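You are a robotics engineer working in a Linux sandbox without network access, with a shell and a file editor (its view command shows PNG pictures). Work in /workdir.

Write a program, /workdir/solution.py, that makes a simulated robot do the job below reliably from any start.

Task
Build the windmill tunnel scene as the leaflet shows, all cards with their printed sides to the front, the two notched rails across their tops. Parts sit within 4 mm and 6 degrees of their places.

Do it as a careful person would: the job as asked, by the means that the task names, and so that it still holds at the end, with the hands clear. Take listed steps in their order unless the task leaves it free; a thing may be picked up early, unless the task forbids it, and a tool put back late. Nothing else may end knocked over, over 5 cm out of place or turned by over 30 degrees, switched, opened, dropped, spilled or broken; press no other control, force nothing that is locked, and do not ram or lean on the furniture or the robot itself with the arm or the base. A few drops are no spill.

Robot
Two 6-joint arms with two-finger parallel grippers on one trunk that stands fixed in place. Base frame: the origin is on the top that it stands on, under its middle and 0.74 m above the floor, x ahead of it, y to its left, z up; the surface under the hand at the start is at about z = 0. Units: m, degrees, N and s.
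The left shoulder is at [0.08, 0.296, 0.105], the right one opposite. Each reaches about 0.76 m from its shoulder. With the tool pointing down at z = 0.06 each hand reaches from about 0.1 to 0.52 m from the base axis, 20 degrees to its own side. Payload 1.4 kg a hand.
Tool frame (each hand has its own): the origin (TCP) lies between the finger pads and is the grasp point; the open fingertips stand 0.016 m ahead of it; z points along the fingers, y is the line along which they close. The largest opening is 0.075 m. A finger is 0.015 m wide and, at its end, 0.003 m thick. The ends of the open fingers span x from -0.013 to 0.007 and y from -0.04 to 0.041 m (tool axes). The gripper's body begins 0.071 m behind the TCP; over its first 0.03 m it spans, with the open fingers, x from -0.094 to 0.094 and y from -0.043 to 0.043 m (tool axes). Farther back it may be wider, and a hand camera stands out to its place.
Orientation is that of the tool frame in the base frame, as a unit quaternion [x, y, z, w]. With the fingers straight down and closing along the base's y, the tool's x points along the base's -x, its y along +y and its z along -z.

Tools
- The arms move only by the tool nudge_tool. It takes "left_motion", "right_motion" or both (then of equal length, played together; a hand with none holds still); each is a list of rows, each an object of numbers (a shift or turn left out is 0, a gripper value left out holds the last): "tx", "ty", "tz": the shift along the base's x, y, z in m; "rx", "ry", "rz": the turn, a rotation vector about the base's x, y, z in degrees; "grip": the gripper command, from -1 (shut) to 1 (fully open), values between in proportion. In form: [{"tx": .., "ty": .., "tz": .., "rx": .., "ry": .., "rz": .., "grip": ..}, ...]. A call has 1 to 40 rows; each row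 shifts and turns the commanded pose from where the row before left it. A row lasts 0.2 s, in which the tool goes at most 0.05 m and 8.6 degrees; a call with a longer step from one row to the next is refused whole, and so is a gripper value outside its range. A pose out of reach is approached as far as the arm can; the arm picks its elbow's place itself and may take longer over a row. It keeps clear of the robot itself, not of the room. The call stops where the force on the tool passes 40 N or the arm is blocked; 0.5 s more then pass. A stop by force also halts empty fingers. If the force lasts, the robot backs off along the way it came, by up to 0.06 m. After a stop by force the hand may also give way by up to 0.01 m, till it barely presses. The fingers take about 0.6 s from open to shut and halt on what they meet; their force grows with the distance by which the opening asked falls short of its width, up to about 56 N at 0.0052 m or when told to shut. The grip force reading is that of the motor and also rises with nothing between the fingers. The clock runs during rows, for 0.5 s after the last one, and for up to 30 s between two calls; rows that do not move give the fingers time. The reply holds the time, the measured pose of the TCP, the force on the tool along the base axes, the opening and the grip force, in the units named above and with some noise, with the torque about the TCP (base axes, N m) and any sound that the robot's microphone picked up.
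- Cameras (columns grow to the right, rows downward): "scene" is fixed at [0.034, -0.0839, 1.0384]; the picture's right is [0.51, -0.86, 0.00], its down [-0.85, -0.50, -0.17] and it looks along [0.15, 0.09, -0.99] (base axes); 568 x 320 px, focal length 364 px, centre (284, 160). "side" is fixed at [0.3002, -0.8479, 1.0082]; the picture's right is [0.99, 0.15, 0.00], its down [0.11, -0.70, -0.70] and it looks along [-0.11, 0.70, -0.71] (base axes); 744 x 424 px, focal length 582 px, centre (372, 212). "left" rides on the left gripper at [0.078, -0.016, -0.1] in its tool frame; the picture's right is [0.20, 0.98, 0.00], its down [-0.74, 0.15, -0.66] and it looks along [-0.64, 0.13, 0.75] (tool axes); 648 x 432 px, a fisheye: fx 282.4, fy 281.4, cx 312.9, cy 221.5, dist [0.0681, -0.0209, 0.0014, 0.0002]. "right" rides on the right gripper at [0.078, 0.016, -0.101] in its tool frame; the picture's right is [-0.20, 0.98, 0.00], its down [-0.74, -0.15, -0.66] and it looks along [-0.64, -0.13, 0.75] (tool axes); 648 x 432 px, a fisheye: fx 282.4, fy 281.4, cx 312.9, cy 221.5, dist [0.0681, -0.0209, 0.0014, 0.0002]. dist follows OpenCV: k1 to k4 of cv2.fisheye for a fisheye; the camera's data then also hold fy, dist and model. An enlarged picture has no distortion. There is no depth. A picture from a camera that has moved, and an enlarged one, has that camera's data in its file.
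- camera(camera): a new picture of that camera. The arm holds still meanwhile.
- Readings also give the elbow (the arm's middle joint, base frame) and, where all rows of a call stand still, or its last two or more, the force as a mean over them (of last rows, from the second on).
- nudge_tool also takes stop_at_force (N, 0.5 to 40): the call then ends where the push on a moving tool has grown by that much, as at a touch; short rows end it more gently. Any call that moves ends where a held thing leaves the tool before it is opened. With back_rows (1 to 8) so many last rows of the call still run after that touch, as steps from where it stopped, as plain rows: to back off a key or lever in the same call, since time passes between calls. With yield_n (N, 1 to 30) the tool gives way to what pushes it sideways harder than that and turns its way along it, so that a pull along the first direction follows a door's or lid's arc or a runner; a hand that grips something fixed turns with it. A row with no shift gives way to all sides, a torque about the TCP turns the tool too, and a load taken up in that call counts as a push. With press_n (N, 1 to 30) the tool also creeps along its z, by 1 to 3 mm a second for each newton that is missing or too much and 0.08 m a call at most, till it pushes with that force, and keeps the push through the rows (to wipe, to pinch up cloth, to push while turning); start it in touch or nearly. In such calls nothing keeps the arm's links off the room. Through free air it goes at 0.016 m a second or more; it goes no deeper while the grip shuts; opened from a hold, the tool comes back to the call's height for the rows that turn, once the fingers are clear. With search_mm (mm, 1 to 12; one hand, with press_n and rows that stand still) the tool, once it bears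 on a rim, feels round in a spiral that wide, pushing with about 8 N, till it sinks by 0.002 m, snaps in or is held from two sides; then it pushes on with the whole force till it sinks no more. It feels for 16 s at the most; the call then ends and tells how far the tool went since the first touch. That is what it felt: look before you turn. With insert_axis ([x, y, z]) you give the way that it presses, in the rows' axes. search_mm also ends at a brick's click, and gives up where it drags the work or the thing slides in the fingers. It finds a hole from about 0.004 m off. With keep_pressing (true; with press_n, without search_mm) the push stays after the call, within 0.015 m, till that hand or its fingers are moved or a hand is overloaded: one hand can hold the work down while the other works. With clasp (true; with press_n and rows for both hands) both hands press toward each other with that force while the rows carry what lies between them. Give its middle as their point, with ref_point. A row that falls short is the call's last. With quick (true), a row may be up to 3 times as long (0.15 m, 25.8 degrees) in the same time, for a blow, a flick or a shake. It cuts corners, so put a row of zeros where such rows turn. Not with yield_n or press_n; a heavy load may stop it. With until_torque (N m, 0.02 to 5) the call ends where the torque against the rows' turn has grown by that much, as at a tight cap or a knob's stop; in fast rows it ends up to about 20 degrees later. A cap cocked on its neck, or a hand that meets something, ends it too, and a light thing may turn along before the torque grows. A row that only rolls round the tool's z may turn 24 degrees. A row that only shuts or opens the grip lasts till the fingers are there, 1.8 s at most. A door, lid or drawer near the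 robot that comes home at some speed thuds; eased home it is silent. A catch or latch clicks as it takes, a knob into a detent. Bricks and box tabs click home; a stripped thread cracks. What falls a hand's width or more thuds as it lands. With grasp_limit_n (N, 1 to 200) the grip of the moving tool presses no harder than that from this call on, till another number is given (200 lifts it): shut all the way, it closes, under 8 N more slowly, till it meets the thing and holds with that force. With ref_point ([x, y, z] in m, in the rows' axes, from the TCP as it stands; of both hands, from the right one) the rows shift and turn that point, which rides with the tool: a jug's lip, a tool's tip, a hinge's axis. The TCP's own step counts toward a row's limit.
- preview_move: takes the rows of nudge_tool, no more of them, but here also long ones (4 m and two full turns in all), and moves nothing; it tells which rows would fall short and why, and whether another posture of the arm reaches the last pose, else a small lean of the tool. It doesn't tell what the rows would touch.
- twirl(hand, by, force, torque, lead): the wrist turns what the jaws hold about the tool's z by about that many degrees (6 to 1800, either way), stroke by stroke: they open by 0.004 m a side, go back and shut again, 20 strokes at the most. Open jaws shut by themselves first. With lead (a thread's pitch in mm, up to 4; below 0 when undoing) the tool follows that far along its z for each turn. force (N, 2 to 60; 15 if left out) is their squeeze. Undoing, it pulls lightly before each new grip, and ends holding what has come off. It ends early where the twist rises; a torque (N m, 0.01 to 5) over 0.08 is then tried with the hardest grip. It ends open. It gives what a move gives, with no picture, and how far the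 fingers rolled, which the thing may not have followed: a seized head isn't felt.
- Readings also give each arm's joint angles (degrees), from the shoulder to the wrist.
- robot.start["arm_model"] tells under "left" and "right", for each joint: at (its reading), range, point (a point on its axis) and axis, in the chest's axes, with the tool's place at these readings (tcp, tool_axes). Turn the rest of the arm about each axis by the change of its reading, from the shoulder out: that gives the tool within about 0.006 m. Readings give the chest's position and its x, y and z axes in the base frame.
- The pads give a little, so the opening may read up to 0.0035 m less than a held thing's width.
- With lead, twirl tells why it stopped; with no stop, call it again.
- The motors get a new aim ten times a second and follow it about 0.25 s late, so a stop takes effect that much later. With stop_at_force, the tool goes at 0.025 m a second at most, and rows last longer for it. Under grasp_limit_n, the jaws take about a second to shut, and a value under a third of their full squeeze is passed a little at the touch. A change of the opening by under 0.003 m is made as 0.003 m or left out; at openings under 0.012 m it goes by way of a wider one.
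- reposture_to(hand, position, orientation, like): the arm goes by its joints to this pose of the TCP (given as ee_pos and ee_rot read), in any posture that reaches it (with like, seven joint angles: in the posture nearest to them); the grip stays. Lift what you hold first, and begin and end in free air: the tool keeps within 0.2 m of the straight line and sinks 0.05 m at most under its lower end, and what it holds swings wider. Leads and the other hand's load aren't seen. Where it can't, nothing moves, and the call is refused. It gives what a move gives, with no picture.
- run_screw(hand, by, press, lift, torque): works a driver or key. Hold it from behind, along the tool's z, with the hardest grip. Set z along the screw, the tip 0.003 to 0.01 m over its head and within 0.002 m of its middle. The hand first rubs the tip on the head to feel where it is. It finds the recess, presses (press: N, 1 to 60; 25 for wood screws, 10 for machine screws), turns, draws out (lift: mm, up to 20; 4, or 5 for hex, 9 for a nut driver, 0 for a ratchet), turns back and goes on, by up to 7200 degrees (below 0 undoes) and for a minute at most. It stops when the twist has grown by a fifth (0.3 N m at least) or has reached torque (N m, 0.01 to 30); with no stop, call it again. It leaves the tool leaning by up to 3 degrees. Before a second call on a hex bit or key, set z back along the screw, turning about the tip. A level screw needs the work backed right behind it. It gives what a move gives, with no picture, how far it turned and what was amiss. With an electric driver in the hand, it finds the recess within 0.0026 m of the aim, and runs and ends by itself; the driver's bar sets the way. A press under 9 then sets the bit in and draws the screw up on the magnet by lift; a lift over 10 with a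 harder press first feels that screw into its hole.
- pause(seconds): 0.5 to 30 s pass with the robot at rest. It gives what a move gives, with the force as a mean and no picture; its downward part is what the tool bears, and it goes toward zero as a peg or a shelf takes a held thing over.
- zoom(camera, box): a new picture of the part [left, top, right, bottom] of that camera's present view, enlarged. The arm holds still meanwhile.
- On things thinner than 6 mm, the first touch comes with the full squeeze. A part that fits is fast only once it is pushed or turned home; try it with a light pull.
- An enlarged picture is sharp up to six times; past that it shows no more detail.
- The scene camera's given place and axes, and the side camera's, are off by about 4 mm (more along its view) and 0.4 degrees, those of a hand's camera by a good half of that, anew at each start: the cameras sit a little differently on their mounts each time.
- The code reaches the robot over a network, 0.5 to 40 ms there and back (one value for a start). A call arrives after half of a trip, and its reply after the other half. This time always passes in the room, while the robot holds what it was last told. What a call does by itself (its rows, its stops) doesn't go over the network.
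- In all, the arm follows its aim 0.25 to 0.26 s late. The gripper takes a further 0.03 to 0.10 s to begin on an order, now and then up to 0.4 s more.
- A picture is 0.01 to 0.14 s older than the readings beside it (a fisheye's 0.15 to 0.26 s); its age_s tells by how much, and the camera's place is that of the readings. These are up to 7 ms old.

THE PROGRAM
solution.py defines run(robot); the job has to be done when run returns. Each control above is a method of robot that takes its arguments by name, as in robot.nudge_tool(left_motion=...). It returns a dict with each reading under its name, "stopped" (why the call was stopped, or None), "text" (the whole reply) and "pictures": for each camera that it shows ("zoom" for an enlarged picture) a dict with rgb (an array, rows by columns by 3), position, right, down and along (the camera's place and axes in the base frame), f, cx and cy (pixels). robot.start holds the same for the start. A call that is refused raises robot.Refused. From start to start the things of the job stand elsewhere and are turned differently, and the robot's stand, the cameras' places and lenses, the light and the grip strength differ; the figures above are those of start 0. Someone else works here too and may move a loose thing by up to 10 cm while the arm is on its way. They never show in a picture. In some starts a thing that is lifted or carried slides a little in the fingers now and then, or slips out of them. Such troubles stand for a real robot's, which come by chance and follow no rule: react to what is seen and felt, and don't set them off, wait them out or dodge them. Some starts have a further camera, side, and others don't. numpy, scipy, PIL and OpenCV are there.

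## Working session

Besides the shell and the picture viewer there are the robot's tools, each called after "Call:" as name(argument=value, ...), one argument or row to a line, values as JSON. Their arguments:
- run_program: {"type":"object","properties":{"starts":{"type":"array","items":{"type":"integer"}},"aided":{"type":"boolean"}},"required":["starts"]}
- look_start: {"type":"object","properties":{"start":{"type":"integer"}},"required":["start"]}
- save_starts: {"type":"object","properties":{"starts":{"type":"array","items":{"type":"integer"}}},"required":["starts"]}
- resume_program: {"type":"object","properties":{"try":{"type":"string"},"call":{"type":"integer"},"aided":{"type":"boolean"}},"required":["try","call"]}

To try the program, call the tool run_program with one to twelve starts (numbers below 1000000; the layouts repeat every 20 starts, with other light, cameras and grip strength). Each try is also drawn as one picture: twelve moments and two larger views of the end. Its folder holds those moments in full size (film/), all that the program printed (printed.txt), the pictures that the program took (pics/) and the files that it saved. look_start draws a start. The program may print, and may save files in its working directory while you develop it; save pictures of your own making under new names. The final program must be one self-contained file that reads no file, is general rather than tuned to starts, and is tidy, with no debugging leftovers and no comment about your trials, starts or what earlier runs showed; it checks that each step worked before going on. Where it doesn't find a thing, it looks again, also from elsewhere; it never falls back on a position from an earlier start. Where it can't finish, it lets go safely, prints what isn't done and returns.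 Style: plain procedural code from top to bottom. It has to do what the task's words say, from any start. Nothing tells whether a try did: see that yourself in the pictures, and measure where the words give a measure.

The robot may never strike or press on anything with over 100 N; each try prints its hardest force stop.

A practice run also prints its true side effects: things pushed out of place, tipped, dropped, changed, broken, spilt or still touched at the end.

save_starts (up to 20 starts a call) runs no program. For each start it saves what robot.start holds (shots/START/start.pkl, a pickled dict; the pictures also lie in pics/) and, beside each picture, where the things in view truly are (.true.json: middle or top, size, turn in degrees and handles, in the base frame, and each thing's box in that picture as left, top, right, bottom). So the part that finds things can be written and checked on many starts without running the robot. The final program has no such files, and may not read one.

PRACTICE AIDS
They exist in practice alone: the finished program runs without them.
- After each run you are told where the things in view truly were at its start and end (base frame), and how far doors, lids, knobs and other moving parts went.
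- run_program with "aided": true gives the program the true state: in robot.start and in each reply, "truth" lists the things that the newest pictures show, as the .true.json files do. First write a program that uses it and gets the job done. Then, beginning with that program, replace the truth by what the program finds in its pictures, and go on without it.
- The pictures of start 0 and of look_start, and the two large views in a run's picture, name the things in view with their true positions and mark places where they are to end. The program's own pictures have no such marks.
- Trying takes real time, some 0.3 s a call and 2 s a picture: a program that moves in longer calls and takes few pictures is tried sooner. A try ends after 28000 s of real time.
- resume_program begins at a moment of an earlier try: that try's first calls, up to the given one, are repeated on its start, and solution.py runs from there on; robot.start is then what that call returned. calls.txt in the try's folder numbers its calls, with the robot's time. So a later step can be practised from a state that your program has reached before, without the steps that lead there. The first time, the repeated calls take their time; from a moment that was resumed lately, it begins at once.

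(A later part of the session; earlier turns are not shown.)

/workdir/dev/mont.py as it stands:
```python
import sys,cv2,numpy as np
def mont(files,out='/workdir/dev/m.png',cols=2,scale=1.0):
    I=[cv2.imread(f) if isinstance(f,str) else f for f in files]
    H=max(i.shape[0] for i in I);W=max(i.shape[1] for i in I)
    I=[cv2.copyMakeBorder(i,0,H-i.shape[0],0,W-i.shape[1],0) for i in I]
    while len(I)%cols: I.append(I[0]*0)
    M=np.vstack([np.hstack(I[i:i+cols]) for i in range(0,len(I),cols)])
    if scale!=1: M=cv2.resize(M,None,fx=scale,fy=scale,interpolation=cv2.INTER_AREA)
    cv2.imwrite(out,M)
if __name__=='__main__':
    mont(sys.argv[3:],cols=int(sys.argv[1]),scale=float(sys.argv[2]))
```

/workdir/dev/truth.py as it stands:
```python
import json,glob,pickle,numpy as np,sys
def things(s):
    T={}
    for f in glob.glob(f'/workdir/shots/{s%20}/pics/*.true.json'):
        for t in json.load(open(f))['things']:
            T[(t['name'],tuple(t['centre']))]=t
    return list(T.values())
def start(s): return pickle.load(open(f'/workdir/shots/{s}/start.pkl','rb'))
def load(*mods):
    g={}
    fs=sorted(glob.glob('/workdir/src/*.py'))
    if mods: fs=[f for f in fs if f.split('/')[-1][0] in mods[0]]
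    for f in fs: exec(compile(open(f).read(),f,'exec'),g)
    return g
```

View /workdir/dev/m.png

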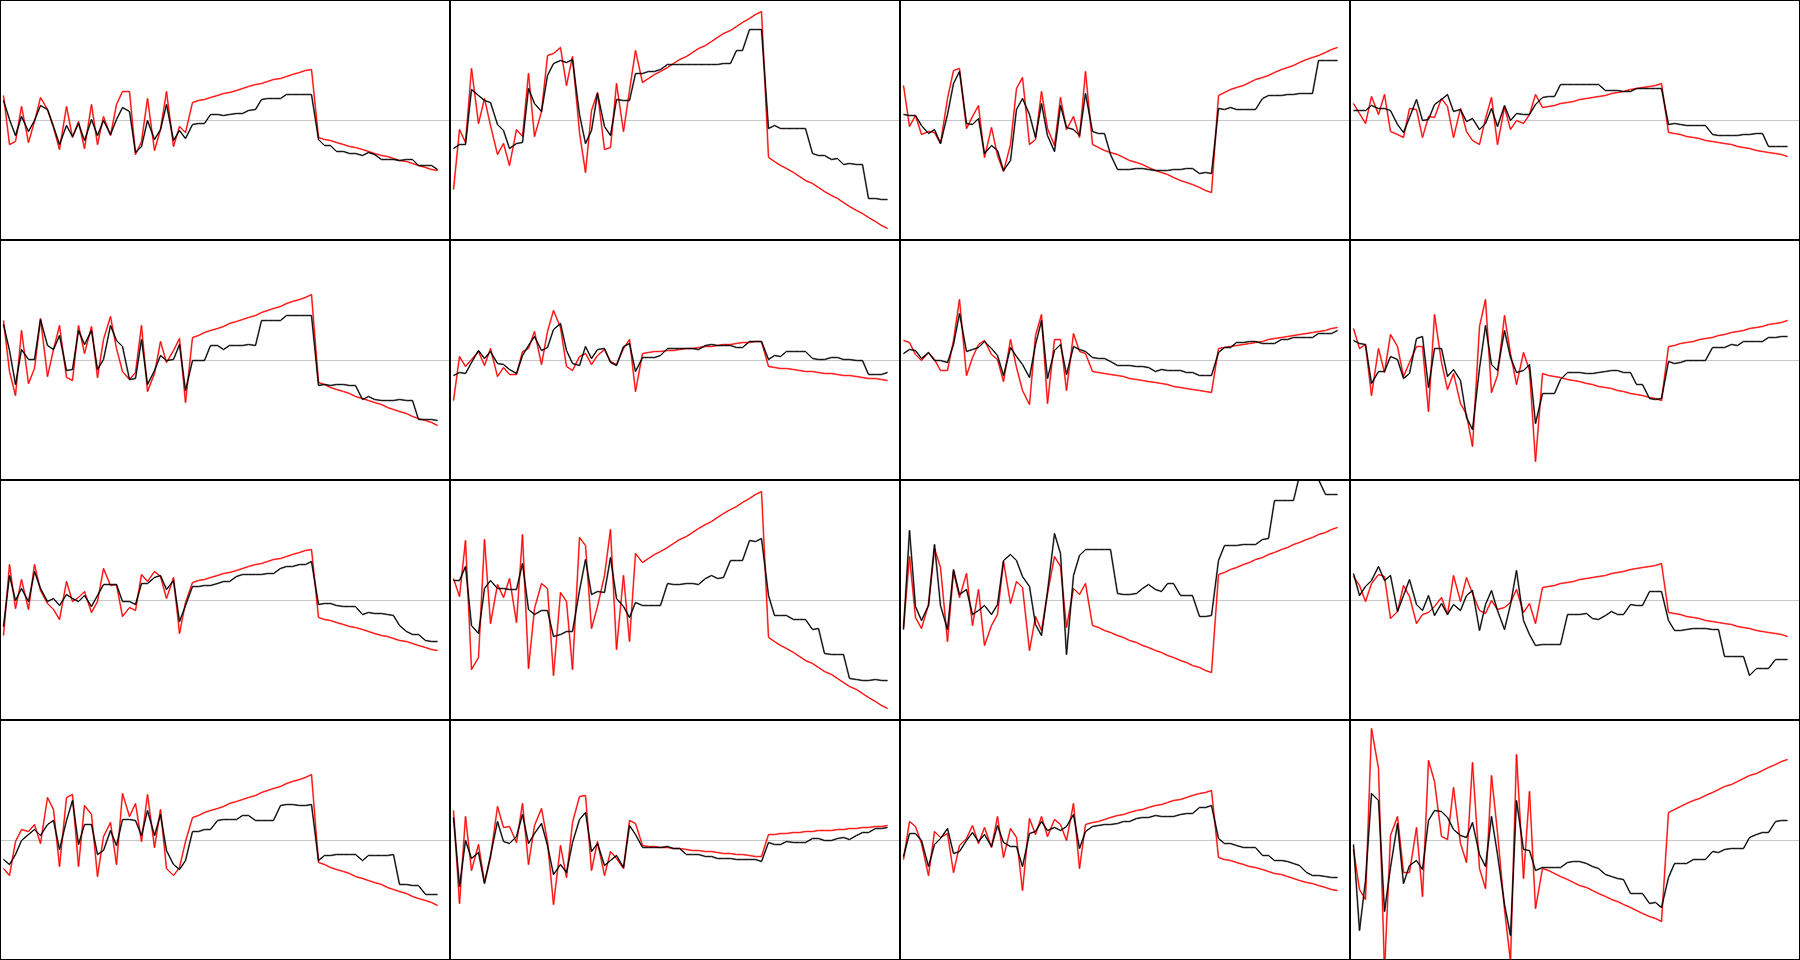

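```bash
cd /workdir/dev; python3 - <<'E'
from truth import *
import collections
N=collections.defaultdict(list)
for s in range(20):
    for t in things(s): N[t['name']].append((s,t))
for n,v in N.items():
    c=np.array([t['centre'] for s,t in v]);print(n,len(v),c.min(0),c.max(0),v[0][1]['size'],v[0][1].get('tilt'))
for s in range(20):
    T={t['name']:t for t in things(s)}
    print(s,'base',T['slotted base']['centre'][:2],T['slotted base']['yaw'],'cream',T.get('cream arch card',{}).get('centre'),'green',T.get('green tree card',{}).get('centre'),'stick',T.get('spacing stick',{}).get('centre'),[ (t['centre'],t['size'],t['tilt']) for n,t in T.items() if 'leaflet' in n])
E
```

```text
slotted base 20 [0.221 0.044 0.012] [0.405 0.151 0.012] [0.152, 0.218, 0.024] 0
cream arch card 20 [0.38  0.238 0.063] [0.492 0.36  0.063] [0.13, 0.003, 0.116] 2
pink tulip card 20 [ 0.3   -0.197  0.063] [ 0.446 -0.048  0.063] [0.13, 0.003, 0.116] 2
yellow fence card 20 [0.309 0.245 0.063] [0.42  0.366 0.063] [0.13, 0.003, 0.116] 2
green tree card 20 [ 0.336 -0.194  0.063] [ 0.48  -0.057  0.063] [0.13, 0.003, 0.116] 2
red windmill card 20 [ 0.264 -0.199  0.063] [ 0.412 -0.039  0.063] [0.13, 0.003, 0.116] 2
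blue sky card 20 [0.345 0.243 0.063] [0.456 0.362 0.063] [0.13, 0.003, 0.116] 2
white title card 20 [ 0.227 -0.201  0.023] [ 0.376 -0.03   0.023] [0.07, 0.002, 0.036] 0
battery tea light 20 [ 0.077 -0.203  0.018] [0.275 0.123 0.018] [0.038, 0.038, 0.035] 0
notched top rail 40 [0.114 0.159 0.012] [0.352 0.323 0.012] [0.012, 0.136, 0.024] 0
card rack 20 [ 0.281 -0.198  0.01 ] [0.458 0.347 0.01 ] [0.148, 0.1, 0.019] 0
spacing stick 40 [ 0.31  -0.395  0.007] [ 0.36  -0.24   0.007] [0.16, 0.021, 0.013] 0
letter t block 20 [ 0.39  -0.467  0.012] [ 0.44  -0.367  0.012] [0.023, 0.034, 0.023] 0
letter d block 17 [ 0.315 -0.417  0.012] [ 0.365 -0.367  0.012] [0.026, 0.034, 0.023] 0
letter a block 2 [ 0.39  -0.435  0.012] [ 0.39  -0.435  0.012] [0.03, 0.034, 0.023] 0
letter n block 1 [ 0.29  -0.367  0.012] [ 0.29  -0.367  0.012] [0.032, 0.034, 0.023] 0
0 base [0.353, 0.106] -89.0 cream [0.392, 0.311, 0.063] green [0.35, -0.116, 0.063] stick [0.31, -0.345, 0.007] []
1 base [0.325, 0.128] -94.0 cream [0.416, 0.345, 0.063] green [0.43, -0.095, 0.063] stick [0.31, -0.24, 0.007] []
2 base [0.382, 0.072] -89.0 cream [0.422, 0.277, 0.063] green [0.398, -0.14, 0.063] stick [0.36, -0.345, 0.007] []
3 base [0.221, 0.113] -87.0 cream [0.45, 0.279, 0.063] green [0.446, -0.127, 0.063] stick [0.36, -0.345, 0.007] []
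4 base [0.321, 0.136] -83.0 cream [0.434, 0.36, 0.063] green [0.397, -0.084, 0.063] stick [0.36, -0.24, 0.007] []
5 base [0.31, 0.044] -80.0 cream [0.42, 0.244, 0.063] green [0.371, -0.148, 0.063] stick [0.31, -0.395, 0.007] []
6 base [0.281, 0.136] -90.0 cream [0.38, 0.351, 0.063] green [0.351, -0.089, 0.063] stick [0.31, -0.24, 0.007] []
7 base [0.331, 0.051] 83.0 cream [0.418, 0.245, 0.063] green [0.403, -0.19, 0.063] stick [0.31, -0.395, 0.007] []
8 base [0.375, 0.133] -82.0 cream [0.434, 0.342, 0.063] green [0.397, -0.096, 0.063] stick [0.36, -0.24, 0.007] []
9 base [0.346, 0.104] -85.0 cream [0.438, 0.314, 0.063] green [0.455, -0.16, 0.063] stick [0.36, -0.345, 0.007] []
10 base [0.389, 0.079] -87.0 cream [0.483, 0.263, 0.063] green [0.408, -0.105, 0.063] stick [0.36, -0.345, 0.007] []
11 base [0.339, 0.054] -93.0 cream [0.405, 0.238, 0.063] green [0.336, -0.194, 0.063] stick [0.31, -0.395, 0.007] []
12 base [0.335, 0.102] -83.0 cream [0.429, 0.312, 0.063] green [0.404, -0.087, 0.063] stick [0.36, -0.345, 0.007] []
13 base [0.375, 0.1] -84.0 cream [0.474, 0.314, 0.063] green [0.48, -0.14, 0.063] stick [0.36, -0.345, 0.007] []
14 base [0.4, 0.101] -85.0 cream [0.445, 0.282, 0.063] green [0.458, -0.102, 0.063] stick [0.36, -0.345, 0.007] []
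15 base [0.362, 0.125] -86.0 cream [0.459, 0.348, 0.063] green [0.4, -0.111, 0.063] stick [0.36, -0.24, 0.007] []
16 base [0.35, 0.089] -86.0 cream [0.437, 0.293, 0.063] green [0.466, -0.158, 0.063] stick [0.36, -0.345, 0.007] []
17 base [0.405, 0.097] 94.0 cream [0.492, 0.288, 0.063] green [0.415, -0.078, 0.063] stick [0.36, -0.345, 0.007] []
18 base [0.332, 0.091] -91.0 cream [0.424, 0.284, 0.063] green [0.418, -0.131, 0.063] stick [0.36, -0.345, 0.007] []
19 base [0.338, 0.151] -96.0 cream [0.406, 0.339, 0.063] green [0.419, -0.057, 0.063] stick [0.31, -0.24, 0.007] []
```

```bash
cd /workdir; python3 dev/mont.py 3 0.9 runs/008_start0/pics/00[4-9]_*.png runs/008_start0/pics/010_zoom.png runs/008_start17/pics/00[45]_*.png
```

```text
(no output)
```

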